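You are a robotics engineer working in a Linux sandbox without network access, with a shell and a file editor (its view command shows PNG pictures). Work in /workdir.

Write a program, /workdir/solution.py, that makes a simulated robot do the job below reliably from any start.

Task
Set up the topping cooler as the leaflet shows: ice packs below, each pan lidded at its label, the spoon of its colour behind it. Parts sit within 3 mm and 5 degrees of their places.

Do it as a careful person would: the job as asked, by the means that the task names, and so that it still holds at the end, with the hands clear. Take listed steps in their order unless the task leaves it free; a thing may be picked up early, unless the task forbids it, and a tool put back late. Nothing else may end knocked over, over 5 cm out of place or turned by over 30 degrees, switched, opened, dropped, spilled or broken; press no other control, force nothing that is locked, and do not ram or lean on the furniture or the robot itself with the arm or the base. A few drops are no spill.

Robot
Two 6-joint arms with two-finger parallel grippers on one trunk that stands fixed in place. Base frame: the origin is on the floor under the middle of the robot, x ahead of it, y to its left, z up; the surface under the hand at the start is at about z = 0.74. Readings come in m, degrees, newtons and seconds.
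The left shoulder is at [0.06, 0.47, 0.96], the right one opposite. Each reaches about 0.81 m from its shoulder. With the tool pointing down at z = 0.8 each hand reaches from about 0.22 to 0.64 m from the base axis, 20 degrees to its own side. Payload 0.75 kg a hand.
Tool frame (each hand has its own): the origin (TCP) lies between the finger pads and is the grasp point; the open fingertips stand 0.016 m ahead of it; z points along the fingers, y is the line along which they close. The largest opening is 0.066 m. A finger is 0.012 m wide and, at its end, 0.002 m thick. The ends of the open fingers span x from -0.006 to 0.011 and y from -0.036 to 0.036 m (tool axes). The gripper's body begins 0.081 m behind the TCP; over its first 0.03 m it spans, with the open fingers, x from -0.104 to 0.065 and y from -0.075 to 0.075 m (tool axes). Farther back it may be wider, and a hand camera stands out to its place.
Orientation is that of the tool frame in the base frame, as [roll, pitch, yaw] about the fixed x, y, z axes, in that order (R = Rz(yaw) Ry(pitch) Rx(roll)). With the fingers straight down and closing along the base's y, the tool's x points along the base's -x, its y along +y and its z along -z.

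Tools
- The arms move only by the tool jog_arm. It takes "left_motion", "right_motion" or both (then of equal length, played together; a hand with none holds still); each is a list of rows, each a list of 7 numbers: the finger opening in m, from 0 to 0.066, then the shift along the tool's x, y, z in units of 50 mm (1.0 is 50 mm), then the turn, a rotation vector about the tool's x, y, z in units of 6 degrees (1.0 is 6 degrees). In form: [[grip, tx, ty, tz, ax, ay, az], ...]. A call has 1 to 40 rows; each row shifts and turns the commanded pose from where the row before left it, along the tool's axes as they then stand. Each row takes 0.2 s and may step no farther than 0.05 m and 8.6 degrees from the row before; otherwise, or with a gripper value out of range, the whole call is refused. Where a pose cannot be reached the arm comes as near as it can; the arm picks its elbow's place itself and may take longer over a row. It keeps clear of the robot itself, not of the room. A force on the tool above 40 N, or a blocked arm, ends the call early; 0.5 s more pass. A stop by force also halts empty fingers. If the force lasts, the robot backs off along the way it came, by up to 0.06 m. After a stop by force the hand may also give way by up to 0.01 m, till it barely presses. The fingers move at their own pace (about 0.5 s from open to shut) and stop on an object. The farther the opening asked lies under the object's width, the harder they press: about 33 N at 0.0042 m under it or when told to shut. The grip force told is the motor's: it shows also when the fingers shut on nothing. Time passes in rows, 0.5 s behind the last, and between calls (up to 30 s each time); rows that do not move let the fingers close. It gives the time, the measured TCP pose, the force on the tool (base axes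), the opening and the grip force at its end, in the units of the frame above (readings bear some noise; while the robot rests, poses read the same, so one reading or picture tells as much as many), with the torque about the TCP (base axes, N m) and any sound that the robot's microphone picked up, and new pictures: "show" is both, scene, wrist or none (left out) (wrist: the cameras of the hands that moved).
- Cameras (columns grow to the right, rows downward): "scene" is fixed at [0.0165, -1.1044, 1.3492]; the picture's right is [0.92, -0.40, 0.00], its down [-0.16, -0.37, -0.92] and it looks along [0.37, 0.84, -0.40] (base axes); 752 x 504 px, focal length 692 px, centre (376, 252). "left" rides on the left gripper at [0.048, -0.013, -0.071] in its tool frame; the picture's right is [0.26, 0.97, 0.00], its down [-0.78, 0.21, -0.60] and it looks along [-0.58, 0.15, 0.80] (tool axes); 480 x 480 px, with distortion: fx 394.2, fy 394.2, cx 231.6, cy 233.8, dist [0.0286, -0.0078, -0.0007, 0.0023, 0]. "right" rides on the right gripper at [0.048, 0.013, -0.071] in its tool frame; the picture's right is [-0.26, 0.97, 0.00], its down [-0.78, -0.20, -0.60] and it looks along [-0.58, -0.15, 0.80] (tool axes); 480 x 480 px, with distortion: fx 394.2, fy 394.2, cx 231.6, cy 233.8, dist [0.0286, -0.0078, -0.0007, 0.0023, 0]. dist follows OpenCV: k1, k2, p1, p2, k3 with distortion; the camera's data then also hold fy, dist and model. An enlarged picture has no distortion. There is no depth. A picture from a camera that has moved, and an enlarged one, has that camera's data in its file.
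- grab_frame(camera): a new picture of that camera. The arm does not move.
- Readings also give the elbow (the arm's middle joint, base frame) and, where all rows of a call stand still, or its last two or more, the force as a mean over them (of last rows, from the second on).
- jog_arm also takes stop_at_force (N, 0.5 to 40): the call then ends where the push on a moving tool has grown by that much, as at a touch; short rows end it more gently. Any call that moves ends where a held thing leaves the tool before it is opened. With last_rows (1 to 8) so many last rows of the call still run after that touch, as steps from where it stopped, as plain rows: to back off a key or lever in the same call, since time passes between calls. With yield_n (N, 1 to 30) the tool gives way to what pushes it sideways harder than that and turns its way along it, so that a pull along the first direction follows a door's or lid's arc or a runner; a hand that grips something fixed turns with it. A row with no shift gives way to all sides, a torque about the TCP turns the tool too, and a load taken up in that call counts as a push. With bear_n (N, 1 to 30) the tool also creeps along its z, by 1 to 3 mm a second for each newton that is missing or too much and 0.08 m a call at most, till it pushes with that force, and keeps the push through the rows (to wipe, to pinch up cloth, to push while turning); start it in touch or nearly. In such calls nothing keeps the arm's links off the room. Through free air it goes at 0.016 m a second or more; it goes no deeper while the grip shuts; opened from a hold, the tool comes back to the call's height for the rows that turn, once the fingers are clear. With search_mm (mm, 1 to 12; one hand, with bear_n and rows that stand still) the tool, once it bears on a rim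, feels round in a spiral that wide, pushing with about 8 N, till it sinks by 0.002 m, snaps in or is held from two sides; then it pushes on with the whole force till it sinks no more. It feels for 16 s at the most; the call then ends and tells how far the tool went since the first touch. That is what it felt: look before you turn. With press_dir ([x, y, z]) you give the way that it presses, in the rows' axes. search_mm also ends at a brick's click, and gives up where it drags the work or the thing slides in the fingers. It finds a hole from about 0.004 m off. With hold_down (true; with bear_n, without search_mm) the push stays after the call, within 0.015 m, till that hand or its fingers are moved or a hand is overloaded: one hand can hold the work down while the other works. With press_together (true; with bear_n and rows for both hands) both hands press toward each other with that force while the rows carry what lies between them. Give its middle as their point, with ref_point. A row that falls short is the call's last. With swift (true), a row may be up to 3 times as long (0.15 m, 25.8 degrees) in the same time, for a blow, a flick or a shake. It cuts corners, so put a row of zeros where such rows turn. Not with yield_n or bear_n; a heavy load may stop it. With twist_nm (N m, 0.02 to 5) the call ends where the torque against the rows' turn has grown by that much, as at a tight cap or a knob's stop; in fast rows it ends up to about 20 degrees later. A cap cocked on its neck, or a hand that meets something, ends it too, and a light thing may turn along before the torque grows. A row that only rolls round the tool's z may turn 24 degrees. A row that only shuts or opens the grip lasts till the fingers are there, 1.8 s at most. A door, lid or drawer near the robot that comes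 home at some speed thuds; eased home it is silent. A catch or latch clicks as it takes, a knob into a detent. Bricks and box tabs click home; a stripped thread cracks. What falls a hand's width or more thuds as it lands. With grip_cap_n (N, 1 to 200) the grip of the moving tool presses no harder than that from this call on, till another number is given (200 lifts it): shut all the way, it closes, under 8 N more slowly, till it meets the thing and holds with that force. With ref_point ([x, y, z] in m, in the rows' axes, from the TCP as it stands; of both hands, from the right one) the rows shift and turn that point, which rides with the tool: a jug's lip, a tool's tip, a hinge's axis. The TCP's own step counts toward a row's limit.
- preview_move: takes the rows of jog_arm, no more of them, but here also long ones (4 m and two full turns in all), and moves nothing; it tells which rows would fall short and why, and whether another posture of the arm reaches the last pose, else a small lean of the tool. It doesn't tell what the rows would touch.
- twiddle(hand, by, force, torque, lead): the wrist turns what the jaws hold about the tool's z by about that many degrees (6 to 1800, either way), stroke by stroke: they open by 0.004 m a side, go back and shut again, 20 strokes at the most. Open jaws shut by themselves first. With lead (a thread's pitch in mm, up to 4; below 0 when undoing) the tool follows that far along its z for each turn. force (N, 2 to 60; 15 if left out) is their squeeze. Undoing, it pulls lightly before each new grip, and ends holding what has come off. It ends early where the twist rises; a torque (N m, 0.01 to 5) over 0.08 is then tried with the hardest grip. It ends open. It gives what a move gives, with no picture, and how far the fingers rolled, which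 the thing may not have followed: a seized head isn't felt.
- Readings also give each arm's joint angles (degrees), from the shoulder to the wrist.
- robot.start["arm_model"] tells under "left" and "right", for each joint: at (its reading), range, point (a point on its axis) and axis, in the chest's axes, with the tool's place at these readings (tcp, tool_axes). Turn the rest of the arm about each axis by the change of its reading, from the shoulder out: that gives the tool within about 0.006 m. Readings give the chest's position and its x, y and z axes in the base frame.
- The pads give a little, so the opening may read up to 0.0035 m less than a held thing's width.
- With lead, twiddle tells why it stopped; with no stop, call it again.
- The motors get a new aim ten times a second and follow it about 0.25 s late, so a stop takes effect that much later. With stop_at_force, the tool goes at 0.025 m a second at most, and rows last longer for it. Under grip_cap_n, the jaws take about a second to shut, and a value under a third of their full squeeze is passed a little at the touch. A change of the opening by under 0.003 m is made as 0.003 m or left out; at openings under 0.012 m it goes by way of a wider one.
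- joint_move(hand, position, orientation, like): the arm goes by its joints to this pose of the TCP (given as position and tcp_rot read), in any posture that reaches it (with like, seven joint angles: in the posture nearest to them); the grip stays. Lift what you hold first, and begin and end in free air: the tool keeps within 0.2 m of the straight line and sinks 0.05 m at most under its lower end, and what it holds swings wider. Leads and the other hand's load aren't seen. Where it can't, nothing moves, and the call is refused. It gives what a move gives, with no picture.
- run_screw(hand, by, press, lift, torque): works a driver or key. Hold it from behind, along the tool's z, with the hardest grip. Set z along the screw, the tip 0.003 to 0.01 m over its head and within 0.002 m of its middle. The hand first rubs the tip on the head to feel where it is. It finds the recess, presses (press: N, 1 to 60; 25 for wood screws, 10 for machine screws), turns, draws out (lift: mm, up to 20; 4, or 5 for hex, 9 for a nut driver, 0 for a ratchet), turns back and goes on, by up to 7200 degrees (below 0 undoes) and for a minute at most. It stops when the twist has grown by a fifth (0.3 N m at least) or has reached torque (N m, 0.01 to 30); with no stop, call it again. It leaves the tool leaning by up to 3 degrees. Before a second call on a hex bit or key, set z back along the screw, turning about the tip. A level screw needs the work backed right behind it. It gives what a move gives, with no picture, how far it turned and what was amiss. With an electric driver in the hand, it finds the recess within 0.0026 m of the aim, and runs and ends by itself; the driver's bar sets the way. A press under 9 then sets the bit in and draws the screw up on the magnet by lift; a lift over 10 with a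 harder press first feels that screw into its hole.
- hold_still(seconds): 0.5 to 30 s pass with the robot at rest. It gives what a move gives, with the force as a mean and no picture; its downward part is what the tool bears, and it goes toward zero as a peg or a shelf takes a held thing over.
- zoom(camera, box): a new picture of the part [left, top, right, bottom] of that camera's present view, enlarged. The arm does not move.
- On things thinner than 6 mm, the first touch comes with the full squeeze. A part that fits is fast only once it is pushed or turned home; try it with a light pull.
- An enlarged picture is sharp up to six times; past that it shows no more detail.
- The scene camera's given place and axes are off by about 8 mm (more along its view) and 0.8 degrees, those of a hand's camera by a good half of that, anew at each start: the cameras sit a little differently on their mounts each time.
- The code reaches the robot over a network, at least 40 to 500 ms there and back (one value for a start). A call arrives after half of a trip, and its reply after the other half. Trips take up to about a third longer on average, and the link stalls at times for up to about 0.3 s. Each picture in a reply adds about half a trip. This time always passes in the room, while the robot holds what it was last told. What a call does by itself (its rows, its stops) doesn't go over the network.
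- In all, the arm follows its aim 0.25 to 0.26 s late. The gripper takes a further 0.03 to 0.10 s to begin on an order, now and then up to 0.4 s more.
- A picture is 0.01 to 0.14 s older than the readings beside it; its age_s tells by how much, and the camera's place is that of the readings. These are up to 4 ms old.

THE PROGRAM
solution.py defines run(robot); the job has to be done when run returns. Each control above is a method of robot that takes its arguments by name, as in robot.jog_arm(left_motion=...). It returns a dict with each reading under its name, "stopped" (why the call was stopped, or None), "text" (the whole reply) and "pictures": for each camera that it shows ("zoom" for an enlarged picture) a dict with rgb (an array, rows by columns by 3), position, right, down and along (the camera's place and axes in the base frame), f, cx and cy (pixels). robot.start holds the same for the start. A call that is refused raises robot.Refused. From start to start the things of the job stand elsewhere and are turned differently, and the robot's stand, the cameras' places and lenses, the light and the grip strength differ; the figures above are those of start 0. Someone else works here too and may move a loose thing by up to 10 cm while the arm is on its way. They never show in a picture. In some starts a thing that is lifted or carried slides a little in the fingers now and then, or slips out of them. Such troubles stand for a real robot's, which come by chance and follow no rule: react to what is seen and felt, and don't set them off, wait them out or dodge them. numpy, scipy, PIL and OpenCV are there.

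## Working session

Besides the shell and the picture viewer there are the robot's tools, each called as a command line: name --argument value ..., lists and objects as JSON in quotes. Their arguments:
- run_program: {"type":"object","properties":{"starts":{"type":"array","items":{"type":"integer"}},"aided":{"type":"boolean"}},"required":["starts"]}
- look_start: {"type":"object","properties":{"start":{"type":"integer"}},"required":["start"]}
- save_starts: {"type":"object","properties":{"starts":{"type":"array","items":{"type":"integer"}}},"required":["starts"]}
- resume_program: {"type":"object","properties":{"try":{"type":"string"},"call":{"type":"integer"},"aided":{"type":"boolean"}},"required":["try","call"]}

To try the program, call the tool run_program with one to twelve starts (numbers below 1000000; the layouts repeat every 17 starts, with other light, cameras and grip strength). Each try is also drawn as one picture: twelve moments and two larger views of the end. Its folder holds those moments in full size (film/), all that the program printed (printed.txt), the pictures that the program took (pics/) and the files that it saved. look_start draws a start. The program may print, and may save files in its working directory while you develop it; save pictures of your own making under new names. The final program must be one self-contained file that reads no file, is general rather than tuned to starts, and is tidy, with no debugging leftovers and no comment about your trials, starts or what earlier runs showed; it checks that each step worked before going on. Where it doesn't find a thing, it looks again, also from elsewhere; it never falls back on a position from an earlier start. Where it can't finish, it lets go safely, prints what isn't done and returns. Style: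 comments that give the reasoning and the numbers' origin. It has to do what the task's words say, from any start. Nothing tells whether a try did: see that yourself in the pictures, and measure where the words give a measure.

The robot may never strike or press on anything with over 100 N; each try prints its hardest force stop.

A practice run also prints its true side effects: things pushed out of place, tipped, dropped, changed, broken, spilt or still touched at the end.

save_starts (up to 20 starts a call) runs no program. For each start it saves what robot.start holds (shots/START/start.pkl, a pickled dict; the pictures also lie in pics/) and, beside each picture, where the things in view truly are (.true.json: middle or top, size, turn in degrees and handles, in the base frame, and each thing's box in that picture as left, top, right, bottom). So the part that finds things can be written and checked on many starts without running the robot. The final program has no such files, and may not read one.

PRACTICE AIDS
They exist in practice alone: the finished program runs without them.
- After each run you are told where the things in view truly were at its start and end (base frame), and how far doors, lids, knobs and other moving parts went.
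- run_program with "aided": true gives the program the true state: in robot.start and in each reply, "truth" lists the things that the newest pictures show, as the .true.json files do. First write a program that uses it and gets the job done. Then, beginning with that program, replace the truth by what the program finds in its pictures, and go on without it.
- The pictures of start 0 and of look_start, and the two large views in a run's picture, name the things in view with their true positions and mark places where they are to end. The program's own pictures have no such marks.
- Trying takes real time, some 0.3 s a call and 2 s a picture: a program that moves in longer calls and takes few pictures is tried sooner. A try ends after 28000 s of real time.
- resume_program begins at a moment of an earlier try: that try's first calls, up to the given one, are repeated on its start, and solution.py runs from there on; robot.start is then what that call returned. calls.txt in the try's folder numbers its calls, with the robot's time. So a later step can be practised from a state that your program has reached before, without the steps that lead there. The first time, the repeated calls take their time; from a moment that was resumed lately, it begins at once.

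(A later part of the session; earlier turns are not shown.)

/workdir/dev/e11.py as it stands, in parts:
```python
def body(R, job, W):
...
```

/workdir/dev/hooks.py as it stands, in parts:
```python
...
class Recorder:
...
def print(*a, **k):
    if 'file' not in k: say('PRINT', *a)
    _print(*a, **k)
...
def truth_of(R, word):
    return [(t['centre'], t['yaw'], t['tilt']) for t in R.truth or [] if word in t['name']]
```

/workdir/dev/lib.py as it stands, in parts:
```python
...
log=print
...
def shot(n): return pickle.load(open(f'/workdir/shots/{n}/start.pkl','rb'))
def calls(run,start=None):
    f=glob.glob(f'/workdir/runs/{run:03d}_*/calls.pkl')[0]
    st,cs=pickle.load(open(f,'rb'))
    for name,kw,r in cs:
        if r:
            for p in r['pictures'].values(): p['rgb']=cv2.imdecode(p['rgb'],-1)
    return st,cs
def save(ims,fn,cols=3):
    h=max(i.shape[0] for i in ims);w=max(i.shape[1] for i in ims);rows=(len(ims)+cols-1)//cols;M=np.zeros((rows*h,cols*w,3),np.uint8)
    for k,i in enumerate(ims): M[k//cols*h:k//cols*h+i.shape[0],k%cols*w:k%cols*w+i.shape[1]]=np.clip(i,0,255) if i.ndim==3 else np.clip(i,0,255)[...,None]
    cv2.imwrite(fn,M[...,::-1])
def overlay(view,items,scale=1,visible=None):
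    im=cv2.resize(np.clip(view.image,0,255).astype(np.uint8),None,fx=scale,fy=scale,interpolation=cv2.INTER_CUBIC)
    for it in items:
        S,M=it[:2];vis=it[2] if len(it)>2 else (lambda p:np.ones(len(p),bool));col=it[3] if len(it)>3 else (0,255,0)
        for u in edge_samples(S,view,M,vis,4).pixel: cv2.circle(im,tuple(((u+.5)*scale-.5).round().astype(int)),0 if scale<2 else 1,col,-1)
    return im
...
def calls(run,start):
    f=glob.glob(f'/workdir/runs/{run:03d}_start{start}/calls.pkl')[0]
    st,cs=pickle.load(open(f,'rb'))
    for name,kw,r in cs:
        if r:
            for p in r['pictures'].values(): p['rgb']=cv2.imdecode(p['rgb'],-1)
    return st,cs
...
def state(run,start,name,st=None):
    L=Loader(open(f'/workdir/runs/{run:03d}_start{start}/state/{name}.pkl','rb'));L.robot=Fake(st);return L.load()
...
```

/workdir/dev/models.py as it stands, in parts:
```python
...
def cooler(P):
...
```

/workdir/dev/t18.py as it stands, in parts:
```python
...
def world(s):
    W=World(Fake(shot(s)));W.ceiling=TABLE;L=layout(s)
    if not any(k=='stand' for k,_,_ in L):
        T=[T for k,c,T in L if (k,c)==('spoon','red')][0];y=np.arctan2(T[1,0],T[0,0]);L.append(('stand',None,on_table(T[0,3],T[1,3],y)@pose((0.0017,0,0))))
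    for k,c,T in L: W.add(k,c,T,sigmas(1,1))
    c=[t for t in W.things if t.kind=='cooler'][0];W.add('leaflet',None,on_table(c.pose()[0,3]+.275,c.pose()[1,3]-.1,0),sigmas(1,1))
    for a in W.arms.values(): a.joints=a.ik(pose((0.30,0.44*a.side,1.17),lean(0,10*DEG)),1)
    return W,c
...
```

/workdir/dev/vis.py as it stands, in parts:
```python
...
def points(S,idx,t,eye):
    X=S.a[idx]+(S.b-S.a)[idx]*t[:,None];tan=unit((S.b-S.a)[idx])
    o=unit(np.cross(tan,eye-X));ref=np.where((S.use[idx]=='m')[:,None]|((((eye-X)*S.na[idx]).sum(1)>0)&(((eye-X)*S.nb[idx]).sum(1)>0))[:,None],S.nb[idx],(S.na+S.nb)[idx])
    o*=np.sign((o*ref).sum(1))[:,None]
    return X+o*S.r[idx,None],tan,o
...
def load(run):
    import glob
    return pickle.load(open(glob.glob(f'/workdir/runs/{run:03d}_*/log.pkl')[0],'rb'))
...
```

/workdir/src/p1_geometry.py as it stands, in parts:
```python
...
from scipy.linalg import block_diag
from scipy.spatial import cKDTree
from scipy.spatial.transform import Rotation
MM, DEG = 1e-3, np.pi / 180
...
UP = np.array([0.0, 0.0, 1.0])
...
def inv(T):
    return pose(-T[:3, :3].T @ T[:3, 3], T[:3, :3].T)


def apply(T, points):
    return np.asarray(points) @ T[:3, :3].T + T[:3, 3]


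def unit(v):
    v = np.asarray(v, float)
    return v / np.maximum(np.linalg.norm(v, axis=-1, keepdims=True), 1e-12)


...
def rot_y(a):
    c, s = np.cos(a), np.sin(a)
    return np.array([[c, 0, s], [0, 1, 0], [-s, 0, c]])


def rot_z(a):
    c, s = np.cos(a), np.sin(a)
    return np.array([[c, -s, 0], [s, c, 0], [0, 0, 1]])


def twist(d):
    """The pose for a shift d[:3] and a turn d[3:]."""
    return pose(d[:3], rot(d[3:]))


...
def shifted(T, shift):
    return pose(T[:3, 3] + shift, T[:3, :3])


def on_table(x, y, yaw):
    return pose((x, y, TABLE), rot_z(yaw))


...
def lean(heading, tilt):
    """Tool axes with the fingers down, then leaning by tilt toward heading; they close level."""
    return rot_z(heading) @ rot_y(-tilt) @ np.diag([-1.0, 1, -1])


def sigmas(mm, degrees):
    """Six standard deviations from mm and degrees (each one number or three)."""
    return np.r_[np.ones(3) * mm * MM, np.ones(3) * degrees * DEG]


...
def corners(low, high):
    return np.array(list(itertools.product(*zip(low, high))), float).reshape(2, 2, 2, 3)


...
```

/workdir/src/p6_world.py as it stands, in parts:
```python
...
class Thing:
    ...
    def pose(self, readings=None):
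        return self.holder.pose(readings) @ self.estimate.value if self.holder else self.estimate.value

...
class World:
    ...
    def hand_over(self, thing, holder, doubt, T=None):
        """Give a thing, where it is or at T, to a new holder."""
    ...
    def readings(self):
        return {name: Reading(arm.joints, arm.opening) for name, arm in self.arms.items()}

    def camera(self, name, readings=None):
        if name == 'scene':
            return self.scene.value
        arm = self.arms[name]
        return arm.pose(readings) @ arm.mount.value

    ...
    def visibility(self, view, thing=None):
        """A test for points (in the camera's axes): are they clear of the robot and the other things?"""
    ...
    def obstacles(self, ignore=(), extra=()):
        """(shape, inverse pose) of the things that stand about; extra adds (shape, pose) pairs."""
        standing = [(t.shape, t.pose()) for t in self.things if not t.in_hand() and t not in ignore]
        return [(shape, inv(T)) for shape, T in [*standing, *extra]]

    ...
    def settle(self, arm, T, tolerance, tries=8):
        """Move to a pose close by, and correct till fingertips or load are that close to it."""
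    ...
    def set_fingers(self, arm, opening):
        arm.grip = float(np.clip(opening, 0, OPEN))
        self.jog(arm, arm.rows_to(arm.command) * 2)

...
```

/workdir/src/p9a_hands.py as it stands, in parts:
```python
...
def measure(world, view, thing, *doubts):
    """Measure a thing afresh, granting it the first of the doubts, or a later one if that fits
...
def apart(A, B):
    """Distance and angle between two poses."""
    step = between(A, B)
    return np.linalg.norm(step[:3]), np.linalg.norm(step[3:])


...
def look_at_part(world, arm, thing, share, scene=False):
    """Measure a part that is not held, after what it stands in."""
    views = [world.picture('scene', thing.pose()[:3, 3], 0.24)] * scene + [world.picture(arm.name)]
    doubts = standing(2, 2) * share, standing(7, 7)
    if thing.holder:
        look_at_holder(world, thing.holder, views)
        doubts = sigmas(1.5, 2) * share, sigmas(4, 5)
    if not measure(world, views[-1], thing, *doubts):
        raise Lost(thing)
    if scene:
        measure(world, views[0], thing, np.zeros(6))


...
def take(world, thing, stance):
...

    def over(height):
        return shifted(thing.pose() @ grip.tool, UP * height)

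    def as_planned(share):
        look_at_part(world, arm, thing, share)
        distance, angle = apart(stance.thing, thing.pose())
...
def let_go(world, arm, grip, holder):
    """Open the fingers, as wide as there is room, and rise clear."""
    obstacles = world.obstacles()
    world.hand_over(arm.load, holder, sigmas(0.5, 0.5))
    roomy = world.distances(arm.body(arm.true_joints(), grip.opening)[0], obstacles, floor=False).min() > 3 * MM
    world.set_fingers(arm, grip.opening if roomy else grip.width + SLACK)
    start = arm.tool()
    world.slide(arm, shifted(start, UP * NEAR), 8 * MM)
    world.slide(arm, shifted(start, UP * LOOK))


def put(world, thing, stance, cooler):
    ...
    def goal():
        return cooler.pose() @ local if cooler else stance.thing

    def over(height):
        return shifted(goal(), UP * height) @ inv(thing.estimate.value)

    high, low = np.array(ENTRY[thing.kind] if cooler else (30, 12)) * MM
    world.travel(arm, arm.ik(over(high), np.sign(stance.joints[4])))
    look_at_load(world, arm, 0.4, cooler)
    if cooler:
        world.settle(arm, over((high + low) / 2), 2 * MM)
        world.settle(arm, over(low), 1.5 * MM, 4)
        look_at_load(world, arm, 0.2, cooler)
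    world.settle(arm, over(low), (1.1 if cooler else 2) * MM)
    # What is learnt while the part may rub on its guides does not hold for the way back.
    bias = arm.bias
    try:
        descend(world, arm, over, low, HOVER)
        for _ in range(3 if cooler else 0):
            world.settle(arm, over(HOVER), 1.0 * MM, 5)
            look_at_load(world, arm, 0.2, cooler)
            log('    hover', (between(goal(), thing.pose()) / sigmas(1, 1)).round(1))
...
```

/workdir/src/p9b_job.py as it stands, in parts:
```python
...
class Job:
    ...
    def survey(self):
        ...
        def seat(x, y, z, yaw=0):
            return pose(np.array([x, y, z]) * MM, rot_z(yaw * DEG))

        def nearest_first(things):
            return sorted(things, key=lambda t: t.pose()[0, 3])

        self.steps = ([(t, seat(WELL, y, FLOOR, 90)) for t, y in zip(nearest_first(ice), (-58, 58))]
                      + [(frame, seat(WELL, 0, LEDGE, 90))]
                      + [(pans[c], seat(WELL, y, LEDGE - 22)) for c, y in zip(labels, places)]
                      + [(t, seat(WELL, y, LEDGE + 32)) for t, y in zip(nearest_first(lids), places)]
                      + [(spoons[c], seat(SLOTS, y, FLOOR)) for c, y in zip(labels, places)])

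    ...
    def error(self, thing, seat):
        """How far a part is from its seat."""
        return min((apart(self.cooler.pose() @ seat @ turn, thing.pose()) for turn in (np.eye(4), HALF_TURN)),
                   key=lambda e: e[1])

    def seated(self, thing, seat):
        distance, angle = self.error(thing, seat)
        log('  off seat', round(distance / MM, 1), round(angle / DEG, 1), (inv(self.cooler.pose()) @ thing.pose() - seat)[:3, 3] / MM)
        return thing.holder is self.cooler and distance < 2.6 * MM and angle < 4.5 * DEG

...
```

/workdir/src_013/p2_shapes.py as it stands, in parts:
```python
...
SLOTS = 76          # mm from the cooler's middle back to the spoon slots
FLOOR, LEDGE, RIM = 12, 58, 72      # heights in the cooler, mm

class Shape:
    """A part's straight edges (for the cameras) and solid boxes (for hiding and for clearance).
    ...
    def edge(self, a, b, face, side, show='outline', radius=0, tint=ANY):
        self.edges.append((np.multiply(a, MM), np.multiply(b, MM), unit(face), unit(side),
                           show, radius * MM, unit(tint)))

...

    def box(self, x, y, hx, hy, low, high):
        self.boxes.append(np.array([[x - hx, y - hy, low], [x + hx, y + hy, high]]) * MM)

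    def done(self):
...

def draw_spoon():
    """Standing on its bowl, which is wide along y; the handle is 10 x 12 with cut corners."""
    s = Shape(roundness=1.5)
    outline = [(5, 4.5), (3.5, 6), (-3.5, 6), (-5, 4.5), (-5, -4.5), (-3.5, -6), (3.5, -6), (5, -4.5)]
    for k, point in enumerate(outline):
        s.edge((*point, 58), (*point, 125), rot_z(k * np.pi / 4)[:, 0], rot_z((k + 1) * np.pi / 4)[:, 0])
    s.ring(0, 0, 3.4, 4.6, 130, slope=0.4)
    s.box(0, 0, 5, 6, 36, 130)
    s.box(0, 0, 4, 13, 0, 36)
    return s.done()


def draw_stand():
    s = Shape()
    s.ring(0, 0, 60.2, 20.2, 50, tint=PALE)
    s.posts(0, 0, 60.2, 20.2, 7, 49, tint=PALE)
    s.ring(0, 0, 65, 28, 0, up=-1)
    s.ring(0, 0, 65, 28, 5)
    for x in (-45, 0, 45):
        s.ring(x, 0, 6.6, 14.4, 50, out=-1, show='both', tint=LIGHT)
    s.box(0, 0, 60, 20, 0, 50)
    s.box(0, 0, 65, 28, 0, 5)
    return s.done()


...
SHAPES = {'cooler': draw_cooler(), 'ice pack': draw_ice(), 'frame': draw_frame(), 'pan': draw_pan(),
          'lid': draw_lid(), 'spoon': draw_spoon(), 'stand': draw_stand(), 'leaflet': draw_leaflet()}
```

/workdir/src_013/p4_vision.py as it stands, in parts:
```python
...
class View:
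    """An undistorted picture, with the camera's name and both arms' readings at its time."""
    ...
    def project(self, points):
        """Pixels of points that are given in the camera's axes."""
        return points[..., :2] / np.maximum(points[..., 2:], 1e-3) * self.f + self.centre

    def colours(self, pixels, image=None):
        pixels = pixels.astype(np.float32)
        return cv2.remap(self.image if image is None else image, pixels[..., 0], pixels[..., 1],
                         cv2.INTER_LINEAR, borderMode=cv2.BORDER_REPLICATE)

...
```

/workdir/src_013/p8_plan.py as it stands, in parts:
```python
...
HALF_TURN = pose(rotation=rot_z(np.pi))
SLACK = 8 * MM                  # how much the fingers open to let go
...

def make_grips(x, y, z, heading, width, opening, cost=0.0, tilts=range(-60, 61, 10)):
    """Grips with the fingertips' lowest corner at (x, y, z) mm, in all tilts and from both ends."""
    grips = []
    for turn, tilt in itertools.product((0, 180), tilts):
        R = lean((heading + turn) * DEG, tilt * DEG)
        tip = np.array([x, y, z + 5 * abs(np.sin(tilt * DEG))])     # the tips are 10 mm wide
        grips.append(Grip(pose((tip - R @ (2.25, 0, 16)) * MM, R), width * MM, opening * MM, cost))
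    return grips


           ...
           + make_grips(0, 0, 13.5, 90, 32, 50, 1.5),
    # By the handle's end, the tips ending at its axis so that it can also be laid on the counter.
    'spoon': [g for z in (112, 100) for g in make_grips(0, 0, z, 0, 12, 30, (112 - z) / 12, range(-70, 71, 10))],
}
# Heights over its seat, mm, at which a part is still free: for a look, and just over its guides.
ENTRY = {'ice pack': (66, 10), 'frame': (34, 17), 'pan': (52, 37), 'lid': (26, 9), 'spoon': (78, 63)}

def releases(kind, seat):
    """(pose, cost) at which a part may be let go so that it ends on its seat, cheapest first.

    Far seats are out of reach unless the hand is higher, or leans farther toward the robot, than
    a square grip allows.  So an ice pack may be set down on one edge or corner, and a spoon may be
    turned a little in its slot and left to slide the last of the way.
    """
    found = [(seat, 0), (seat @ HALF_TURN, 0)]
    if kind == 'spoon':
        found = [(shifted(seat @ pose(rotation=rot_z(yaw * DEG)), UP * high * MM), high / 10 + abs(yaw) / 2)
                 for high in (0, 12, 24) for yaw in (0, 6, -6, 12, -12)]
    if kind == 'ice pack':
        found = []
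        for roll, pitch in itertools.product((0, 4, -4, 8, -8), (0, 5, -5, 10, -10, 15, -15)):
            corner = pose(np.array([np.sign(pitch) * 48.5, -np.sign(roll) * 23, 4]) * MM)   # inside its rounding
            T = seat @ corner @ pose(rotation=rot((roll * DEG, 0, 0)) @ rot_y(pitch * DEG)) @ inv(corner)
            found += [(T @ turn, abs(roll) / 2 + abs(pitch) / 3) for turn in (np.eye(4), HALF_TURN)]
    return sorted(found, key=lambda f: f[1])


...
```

View /workdir/dev/m0.png

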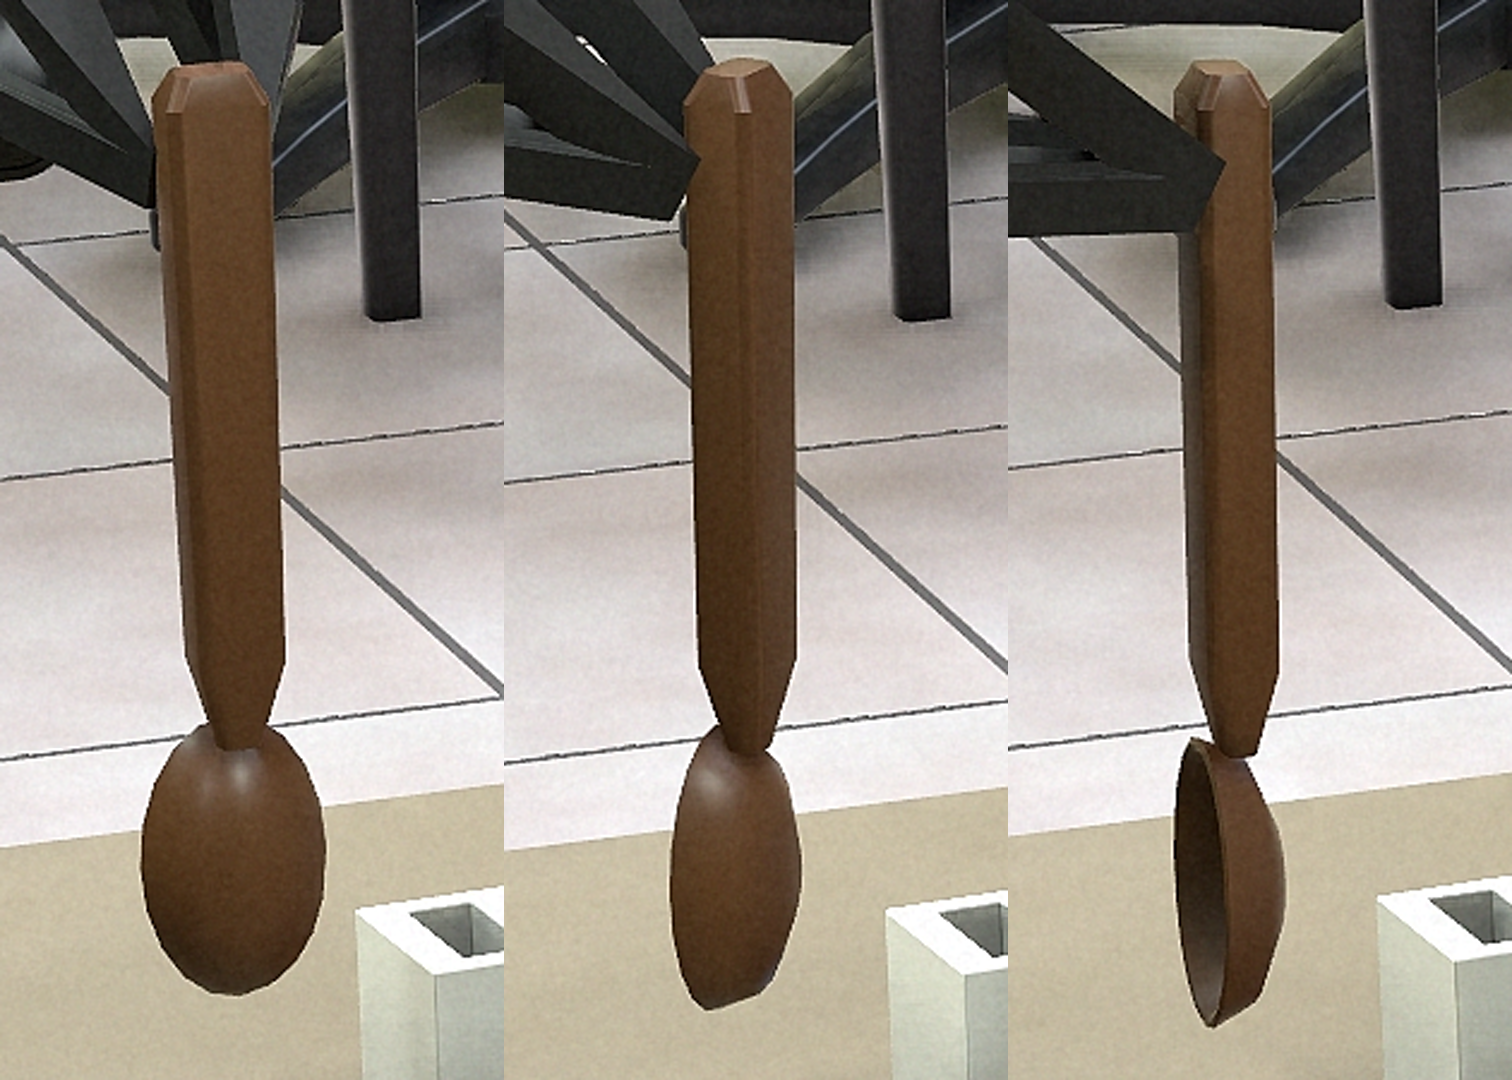

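```bash
cd /workdir/dev && cat > t24.py <<'EOF'
from lib import *
from scipy.optimize import least_squares
st,cs=calls(20,0)
data=[]
for k,(n,kw,r) in enumerate(cs):
    if not (r and r['pictures']): continue
    N=k+68;job=state(20,0,f'pic{N:04d}',shot(0));W=job.world;c=kw['camera'];p=list(r['pictures'].values())[0]
    if n=='grab_frame' and c=='right': continue
    v=View(p,c,W.readings());sp=W.arms['left'].load
    im=np.log(np.maximum(v.image,0)+8);score=np.minimum((im[...,0]-im[...,1]-0.16),(im[...,0]-im[...,2]-0.3))
    up=cv2.resize(score,None,fx=3,fy=3,interpolation=cv2.INTER_LINEAR)
    mask=cv2.morphologyEx((up>0).astype(np.uint8),cv2.MORPH_CLOSE,np.ones((9,9),np.uint8))
    nl,lab=cv2.connectedComponents(mask);cam=W.camera(c)
    u=v.project(apply(inv(cam)@sp.pose(),np.array([[0,0,z] for z in np.arange(.01,.12,.005)])))*3
    u=u[(u>0).all(1)&(u<v.size*3-1).all(1)].astype(int);ids=lab[u[:,1],u[:,0]];ids=set(ids[ids>0])
    cont=np.concatenate([c_[:,0] for c_ in cv2.findContours(np.isin(lab,list(ids)).astype(np.uint8),cv2.RETR_EXTERNAL,cv2.CHAIN_APPROX_NONE)[0]])
    cont=(cont+.5)/3-.5;cont=cont[(cont>5).all(1)&(cont<v.size-6).all(1)][::12]
    # refine on gradient
    g=np.linalg.norm(np.stack([cv2.Sobel(v.image,cv2.CV_32F,1,0),cv2.Sobel(v.image,cv2.CV_32F,0,1)],-1),axis=(2,3))
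    sm=cv2.GaussianBlur(score,(0,0),1.5);nn=unit(np.c_[v.colours(cont[None],cv2.Sobel(sm,cv2.CV_32F,1,0))[0],v.colours(cont[None],cv2.Sobel(sm,cv2.CV_32F,0,1))[0]])
    ts=np.arange(-2.5,2.51,.25);prof=v.colours(cont[:,None]+ts[:,None]*nn[:,None],g.astype(np.float32));w=prof**6;cont=cont+nn*((w*ts).sum(1)/w.sum(1))[:,None]
    data.append((N,v,inv(cam)@sp.pose(),cont))
names='tx ty zs sx sy zw wx wy zn nx ny c x0 z0 by bz s1 d1 s2 d2 d3'.split()
P0=np.array([3,4.5,125,5,7,50,4.5,6,37,2,2.5,.28,-5,19,12,19,.85,4.5,.5,8.3,10])
def parts(P):
    tx,ty,zs,sx,sy,zw,wx,wy,zn,nx,ny,c,x0,z0,by,bz,s1,d1,s2,d2,d3=P
    def sec(x,y,z): return [(a*x*u,b*y*w,z) for a in(-1,1) for b in(-1,1) for u,w in((1,1-c),(1-c,1))]
    h=np.array(sec(tx,ty,130)+sec(sx,sy,zs)+sec(wx,wy,zw)+sec(nx,ny,zn))
    a=np.arange(20)*np.pi/10
    b=np.concatenate([np.c_[np.full(20,x0+d),s*by*np.sin(a),z0+s*bz*np.cos(a)] for s,d in((1,0),(s1,d1),(s2,d2))]+[[[x0+d3,0,z0]]])
    return h*MM,b*MM
def sd(poly,pts):
    i=cv2.convexHull(poly.astype(np.float32),returnPoints=False)[:,0];h=poly[i];e=np.roll(h,-1,0)-h;n=unit(e[:,::-1]*(1,-1))
    if ((h.mean(0)-h)*n).sum()>0:n=-n
    return ((pts[:,None]-h)*n).sum(2).max(1)
def res(x,only=None):
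    h,b=parts(x[:21]);out=[]
    for i,(N,v,M,cont) in enumerate(data):
        d=x[27+6*i:33+6*i];T=M@twist(x[21:27]*sigmas(1,1))@pose((0,0,.11))@twist(d*sigmas(1,1))@pose((0,0,-.11))
        r=np.minimum(sd(v.project(apply(T,h)),cont),sd(v.project(apply(T,b)),cont))
        out.append(r/np.hypot(.4,.08e-3*v.f/T[2,3])*.4);out.append(d/np.array([1,1,1,.25,.25,.25])*.4)
    out.append([(x[13]-x[15])*10]);out.append((x[:21]-P0)/np.where(P0<1,.3,5)*.3)
    return np.concatenate(out)
x=np.r_[P0,np.zeros(6+6*len(data))]
for fs in (3,1,.4):
    x=least_squares(res,x,loss='cauchy',f_scale=fs,max_nfev=15).x
    print(dict(zip(names,x[:21].round(2).tolist())),x[21:27],np.median(np.abs(res(x))))
print(x[27:].reshape(-1,6).std(0))
ims=[];h,b=parts(x[:21])
for i,(N,v,M,cont) in enumerate(data):
    if N not in(70,71,74,75,87,88,91,103,104,107,108,112):continue
    d=x[27+6*i:33+6*i];T=M@twist(x[21:27]*sigmas(1,1))@pose((0,0,.11))@twist(d*sigmas(1,1))@pose((0,0,-.11));im=np.clip(v.image,0,255).astype(np.uint8).copy()
    for p in(h,b): cv2.polylines(im,[cv2.convexHull((v.project(apply(T,p))*16).astype(np.int32))],True,(0,255,0),1,cv2.LINE_AA,4)
    ims.append(im[:480,150:630] if v.camera=='scene' else im)
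save(ims,'m0.png',4)
EOF
time python3 t24.py
```

```text
{'tx': 2.49, 'ty': 4.47, 'zs': 126.03, 'sx': 4.83, 'sy': 6.77, 'zw': 50.12, 'wx': 4.62, 'wy': 5.73, 'zn': 37.11, 'nx': 2.25, 'ny': 2.56, 'c': 0.15, 'x0': -5.25, 'z0': 19.95, 'by': 12.98, 'bz': 19.92, 's1': 0.85, 'd1': 5.94, 's2': 0.43, 'd2': 9.81, 'd3': 11.14} [-0.249  0.256  3.027 -0.446  1.798 -0.242] 0.26528004018135
{'tx': 2.65, 'ty': 4.47, 'zs': 125.86, 'sx': 4.91, 'sy': 6.82, 'zw': 49.44, 'wx': 4.78, 'wy': 5.75, 'zn': 37.73, 'nx': 2.29, 'ny': 2.57, 'c': 0.19, 'x0': -5.15, 'z0': 20.05, 'by': 12.95, 'bz': 20.04, 's1': 0.85, 'd1': 5.98, 's2': 0.39, 'd2': 10.02, 'd3': 10.0} [-0.24   0.115  3.681 -0.428  1.969  0.006] 0.1541428034188689
{'tx': 2.82, 'ty': 4.5, 'zs': 125.98, 'sx': 4.93, 'sy': 6.81, 'zw': 49.28, 'wx': 4.81, 'wy': 5.76, 'zn': 37.66, 'nx': 2.06, 'ny': 2.57, 'c': 0.2, 'x0': -5.15, 'z0': 20.08, 'by': 12.95, 'bz': 20.08, 's1': 0.85, 'd1': 6.02, 's2': 0.39, 'd2': 10.06, 'd3': 10.0} [-0.229  0.143  3.717 -0.424  1.956  0.105] 0.11755396558045067
[0.81  0.871 1.328 0.237 0.166 0.17 ]
real	0m52.982s
user	1m0.172s
sys	0m0.340s
```

View /workdir/dev/m0.png

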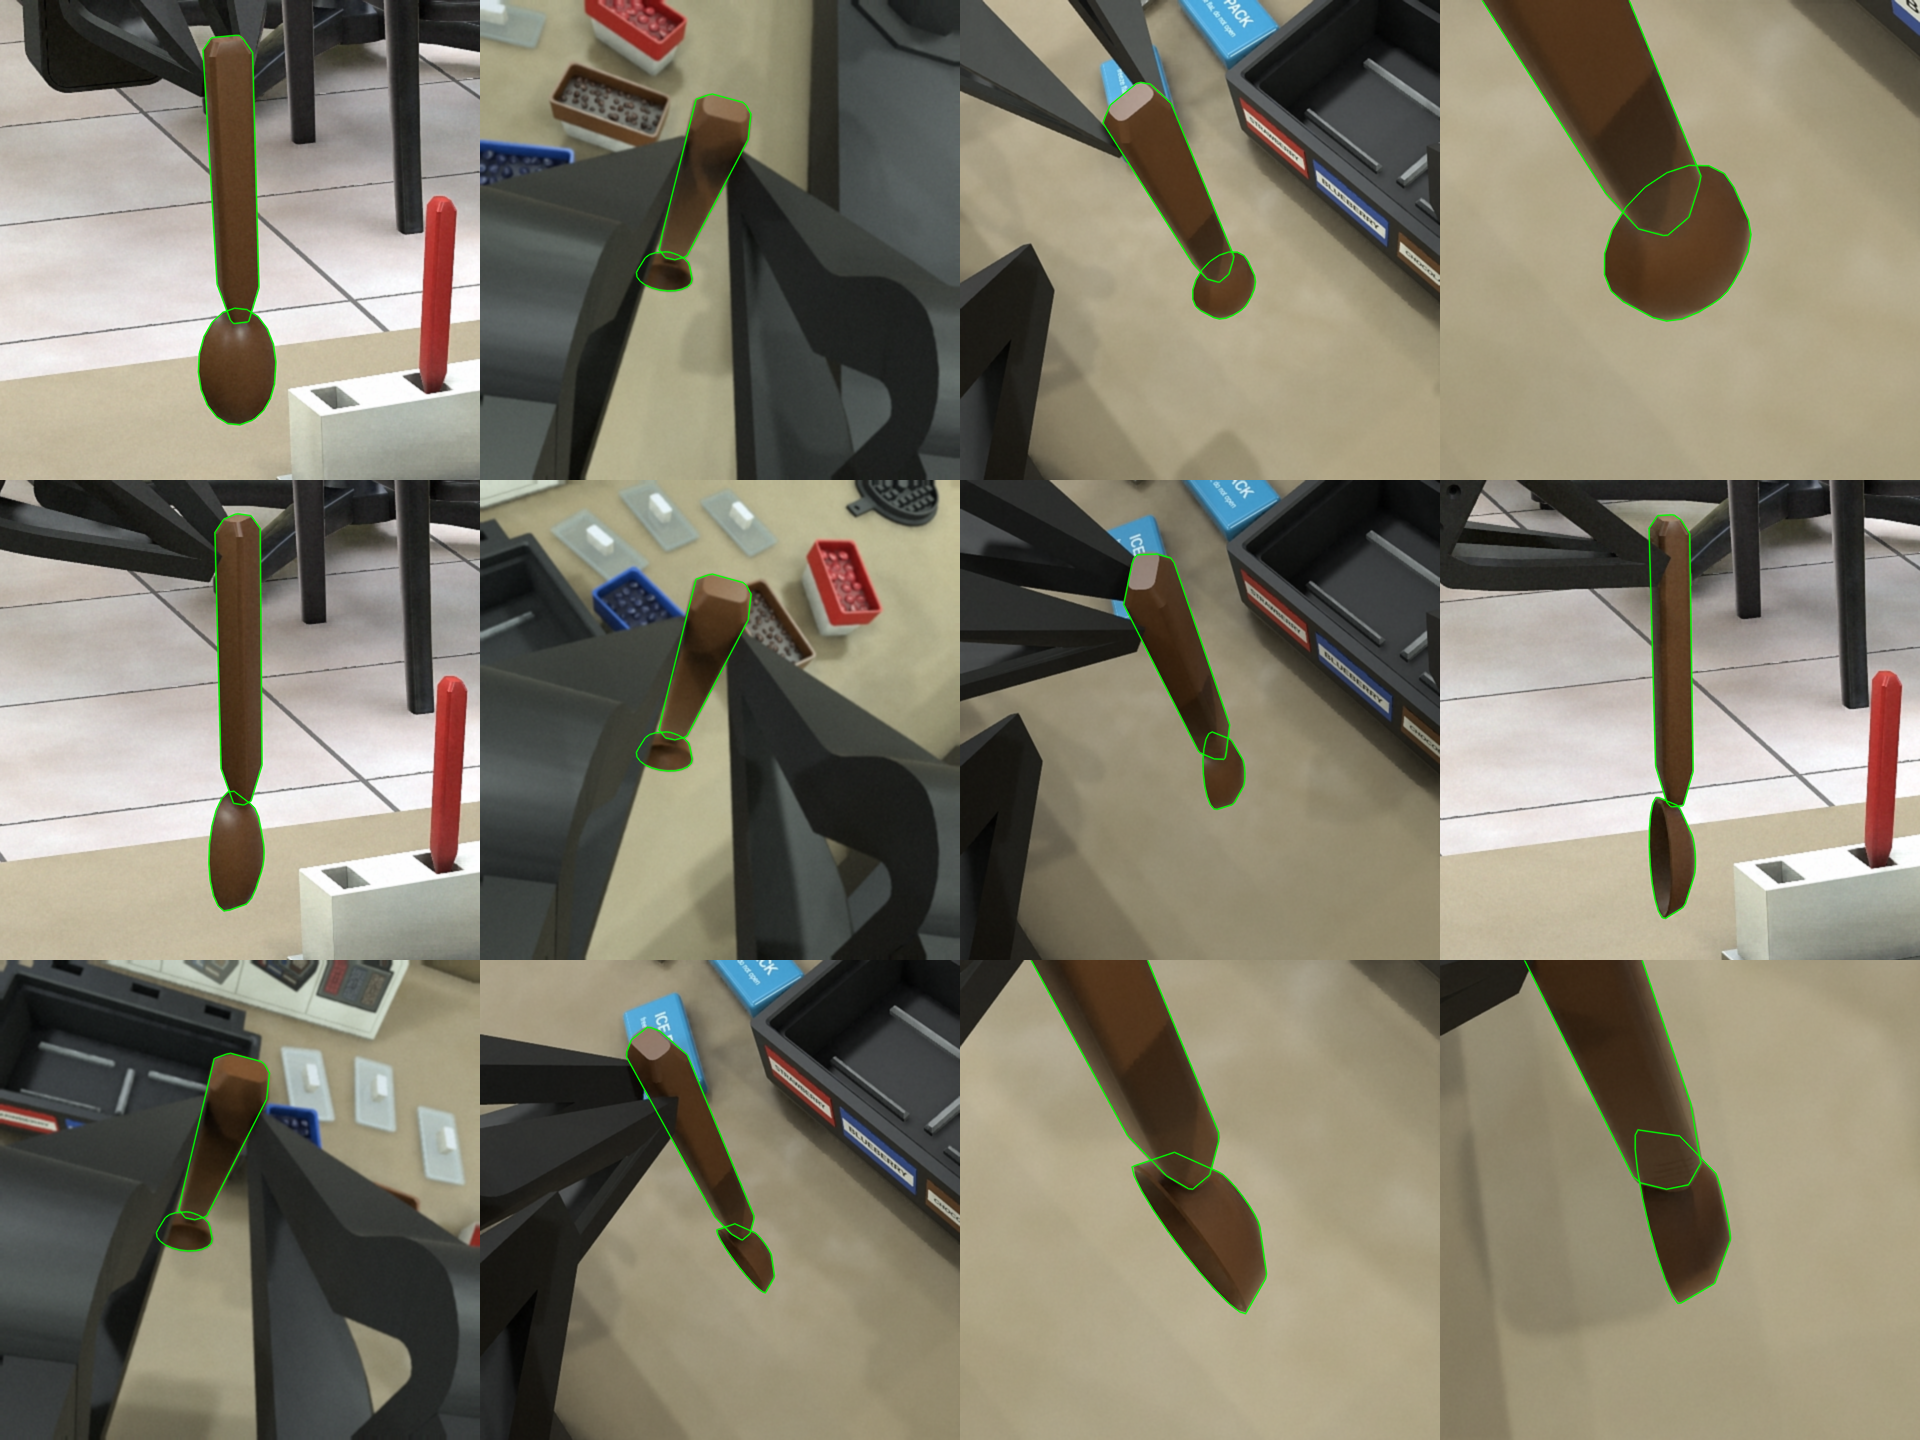

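```bash
cd /workdir && python3 - <<'EOF'
def sub(f, a, b):
    s=open(f).read(); assert s.count(a)==1,(f,a,s.count(a)); open(f,'w').write(s.replace(a,b))
sub('src/p1_geometry.py',"from scipy.spatial import cKDTree","from scipy.spatial import ConvexHull, cKDTree")
f='src/p2_shapes.py'
sub(f,'''    def box(self, x, y, hx, hy, low, high):''','''    def hull(self, points):
        """The edges of a faceted convex body."""
        hull = ConvexHull(points)
        normals = hull.equations[:, :3]
        for i, k in itertools.product(range(len(normals)), range(3)):
            j = hull.neighbors[i, k]
            if i < j and normals[i] @ normals[j] < np.cos(3 * DEG):
                self.edge(*hull.points[np.delete(hull.simplices[i], k)], normals[i], normals[j])

    def box(self, x, y, hx, hy, low, high):''')
s=open(f).read();a=s.index('def draw_spoon');b=s.index('def draw_stand')
s=s[:a]+'''def draw_spoon():
    """Standing on the tip of its oval bowl, which is open toward -x; the handle has cut corners."""
    s = Shape(roundness=1.5)
    sections = ((2.8, 4.5, 130), (4.9, 6.8, 126), (4.8, 5.75, 49.3), (2.1, 2.6, 37.7))
    s.hull([(a * u * x, b * v * y, z) for x, y, z in sections for a in (-1, 1) for b in (-1, 1)
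            for u, v in ((1, 0.8), (0.8, 1))])
    s.hull([(x, 13.1 * size * np.sin(a), 20 - 20.2 * size * np.cos(a))
            for x, size in ((-5.1, 1), (0.9, 0.85), (4.9, 0.39)) for a in np.arange(16) * np.pi / 8])
    s.box(0, 0, 4.9, 6.4, 44, 130)
    s.box(-3.7, 0, 1.4, 13, 0, 40)
    return s.done()


'''+s[b:]
s=s.replace("FLOOR, LEDGE, RIM = 12, 58, 72      # heights in the cooler, mm","FLOOR, SLOT_FLOOR, LEDGE, RIM = 12, 16, 58, 72      # heights in the cooler, mm")
open(f,'w').write(s)

f='src/p8_plan.py'
sub(f,'''def make_grips(x, y, z, heading, width, opening, cost=0.0, tilts=range(-60, 61, 10)):
    """Grips with the fingertips' lowest corner at (x, y, z) mm, in all tilts and from both ends."""
    grips = []
    for turn, tilt in itertools.product((0, 180), tilts):
        R = lean((heading + turn) * DEG, tilt * DEG)
        tip = np.array([x, y, z + 5 * abs(np.sin(tilt * DEG))])     # the tips are 10 mm wide
''','''def make_grips(x, y, z, heading, width, opening, cost=0.0, steepest=60, deeper=0):
    """Grips with the fingertips' lowest corner at (x, y, z) mm, in all tilts and from both ends."""
    grips = []
    for turn, tilt in itertools.product((0, 180), range(-steepest, steepest + 1, 10)):
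        R = lean((heading + turn) * DEG, tilt * DEG)
        tip = np.array([x, y, z + 5 * abs(np.sin(tilt * DEG))]) + deeper * R[:, 2]      # the tips are 10 mm wide
''')
sub(f,'''    # By the handle's end, the tips ending at its axis so that it can also be laid on the counter.
    'spoon': [g for z in (112, 100) for g in make_grips(0, 0, z, 0, 12, 30, (112 - z) / 12, range(-70, 71, 10))],''','''    # By the handle's end, the tips ending just past its axis so that it can also be laid on the counter.
    'spoon': [g for z in (114, 102) for g in make_grips(0, 0, z, 0, 13.4, 36, (114 - z) / 12, 70, 1.5)],''')
sub(f,"'spoon': (78, 63)}","'spoon': (74, 60)}")
sub(f,'''        found = [(shifted(seat @ pose(rotation=rot_z(yaw * DEG)), UP * high * MM), high / 10 + abs(yaw) / 2)
                 for high in (0, 12, 24) for yaw in (0, 6, -6, 12, -12)]''','''        found = [(shifted(seat @ pose(rotation=rot_z(yaw * DEG) @ rot_y(2 * DEG)), UP * high * MM), high / 2 + abs(yaw))
                 for high in (0, 5, 10) for yaw in (0, 3, -3, 6, -6)]''')
f='src/p9b_job.py'
sub(f,"seat(SLOTS, y, FLOOR)","seat(SLOTS, y, SLOT_FLOOR)")
sub(f,'''        return min((apart(self.cooler.pose() @ seat @ turn, thing.pose()) for turn in (np.eye(4), HALF_TURN)),
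                   key=lambda e: e[1])''','''        middle = pose(thing.shape.middle)
        return min((apart(self.cooler.pose() @ seat @ turn @ middle, thing.pose() @ middle)
                    for turn in (np.eye(4), HALF_TURN)), key=lambda e: e[1])''')
sub(f,"(inv(self.cooler.pose()) @ thing.pose() - seat)[:3, 3] / MM)","apply(inv(self.cooler.pose()) @ thing.pose() - seat, thing.shape.middle) / MM, 'TRUE', true_error(self, thing, seat))")
sub(f,"distance < 2.6 * MM","distance < 2.8 * MM")
f='src/p9a_hands.py'
sub(f,'''    world.set_fingers(arm, grip.opening if roomy else grip.width + SLACK)
''','''    if kind == 'spoon' and holder:
        # It stands on a round tip, and only friction on the slot's back rim keeps it from tipping
        # sideways.  So the fingers first guide it, with 1.2 mm of play, till it has sunk against that.
        world.set_fingers(arm, grip.width + 2.4 * MM)
        world.robot.hold_still(seconds=1)
        log('    guided', world.robot.grab_frame(camera=arm.name) and truth_of(world.robot, 'spoon'))
    world.set_fingers(arm, grip.opening if roomy else grip.width + SLACK)
    log('    opened', kind == 'spoon' and world.robot.grab_frame(camera=arm.name) and truth_of(world.robot, 'spoon'))
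''')
sub(f,"    obstacles = world.obstacles()\n    world.hand_over(arm.load","    obstacles, kind = world.obstacles(), arm.load.kind\n    world.hand_over(arm.load")
sub(f,'''    def over(height):
        return shifted(goal(), UP * height) @ inv(thing.estimate.value)
''','''    def over(height):
        # A spoon's tip is at its front face; it is aimed 2 mm back, toward the slot's middle.
        back = np.clip((height - 0.04) / 0.015, 0, 1) * 2 * MM * (thing.kind == 'spoon')
        return shifted(goal() @ pose((back, 0, 0)), UP * height) @ inv(thing.estimate.value)
''')
sub(f,"world.settle(arm, over(low), (1.1 if cooler else 2) * MM)","world.settle(arm, over(low), (1.2 if cooler else 2) * MM, 12)")
sub(f,"doubts = sigmas(1.5, 2) * share, sigmas(4, 5)","doubts = sigmas(1.5, 2) * share, sigmas(4, 8)")
EOF
cat >> dev/hooks.py <<'EOF'
NAMES = {'ice pack': 'ice pack', 'frame': 'pan frame', 'red pan': 'strawberry pan', 'blue pan': 'blueberry pan', 'brown pan': 'chocolate chip pan', 'lid': 'topping lid', 'red spoon': 'red topping spoon', 'blue spoon': 'blue topping spoon', 'brown spoon': 'brown topping spoon'}
_note_truth = Recorder.flush
def flush(s):
    for t in s.truth or []:
        if t['name'] == 'topping cooler': s.__dict__['cooler_truth'] = t
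    _note_truth(s)
Recorder.flush = flush
def true_error(job, thing, seat):
    R = job.world.robot; c = R.__dict__.get('cooler_truth')
    if not c: return None
    C = on_table(*c['centre'][:2], (c['yaw'] + 90) * DEG); want = apply(C @ seat, thing.shape.middle)
    ts = [t for t in R.truth or [] if t['name'] == NAMES[thing.name]]
    if not ts: return None
    t = min(ts, key=lambda t: np.linalg.norm(t['centre'] - want))
    return ((t['centre'] - want) / MM).round(1), t['yaw'], t['tilt']
EOF
./build.sh e10; cd dev; python3 - <<'EOF'
from lib import *
S=SHAPES['spoon'];print(len(S.a),S.bounds,S.middle)
st,cs=calls(19,0);ims=[]
import lib
for N in (53,56,64,67,69,70,111,112,130,131,153,156):
    job=state(19,0,f'pic{N:04d}',shot(0));W=job.world;n,kw,r=cs[N-1];v=View(list(r['pictures'].values())[0],kw['camera'],W.readings())
    sp=[t for t in W.things if t.name=='brown spoon'][0]
    measure(W,v,sp,sigmas(1.5,2),sigmas(4,8));ims.append(overlay(v,[(S,inv(W.camera(v.camera))@sp.pose(),W.visibility(v,sp))])[:480,:600])
    c=job.cooler;print('   ',N,apply(inv(c.pose())@sp.pose(),S.middle)+[.544,.07,.74],[(t['centre'],t['tilt']) for t in r['truth'] if 'brown' in t['name']])
save(ims,'m0.png',4)
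EOF
```

```text
144 [[-0.005 -0.013  0.   ]
 [ 0.005  0.013  0.13 ]] [-0.     0.     0.065]
    see left brown spoon (29, 0.78) (30, 0.78) [-1.9  0.9  0.3  0.4 -0.1 -0.1]
    53 [0.495 0.413 0.809] [([0.498, 0.413, 0.81], 5)]
    see left brown spoon (43, 0.74) (43, 0.74) [-0.9  0.4  1.1  0.4  2.   0.4]
    56 [0.495 0.413 0.81 ] [([0.498, 0.413, 0.81], 5)]
    see left brown spoon (55, 0.73) (55, 0.74) [-1.3  0.8  2.1  0.8  2.8 -0.7]
    64 [0.495 0.413 0.81 ] [([0.498, 0.413, 0.81], 5)]
    see left brown spoon (38, 0.59) (39, 0.82) [-0.8  0.3  2.4 -0.1  1.8 -0.1]
    67 [0.496 0.415 0.889] [([0.5, 0.415, 0.889], 5)]
    see left brown spoon (35, 0.55) (34, 0.58) [ 1.4 -0.7 -0.4 -0.3 -0.2  0.5]
    69 [ 0.623 -0.008  0.897] [([0.625, -0.009, 0.9], 1)]
    see scene brown spoon (77, 0.8) (77, 0.82) [-0.2 -0.8  0.4  0.1  1.9 -0.3]
    70 [ 0.625 -0.009  0.9  ] [([0.625, -0.009, 0.9], 1)]
    see left brown spoon (22, 0.45) (26, 0.86) [0.5 0.6 1.9 0.7 2.  2.9]
    111 [ 0.622 -0.011  0.821] [([0.622, -0.011, 0.821], 3)]
    see scene brown spoon (37, 0.87) (38, 0.87) [-3.7 -0.4 -4.4  0.3  4.   0.9]
    112 [ 0.621 -0.011  0.821] [([0.622, -0.011, 0.821], 3)]
    see scene brown spoon (38, 0.24) (40, 0.38) [-1.9  0.6 -0.9  7.4  4.7  2.2]
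    130 [ 0.623 -0.017  0.815] [([0.622, -0.019, 0.819], 14)]
    see left brown spoon (30, 0.25) (25, 0.76) [ 2.6  4.   1.9 13.1  1.4  0.3]
    131 [ 0.623 -0.02   0.817] [([0.622, -0.019, 0.819], 14)]
    see right brown spoon (33, 0.62) (38, 0.75) [ 0.2 -3.6  4.  -1.8  1.7  2. ]
    153 [ 0.62  -0.02   0.901] [([0.621, -0.02, 0.9], 13)]
    see scene brown spoon (72, 0.77) (73, 0.78) [-1.   4.7  0.8  2.5  1.7  2.3]
    156 [ 0.619 -0.011  0.893] [([0.619, -0.012, 0.893], 4)]
```

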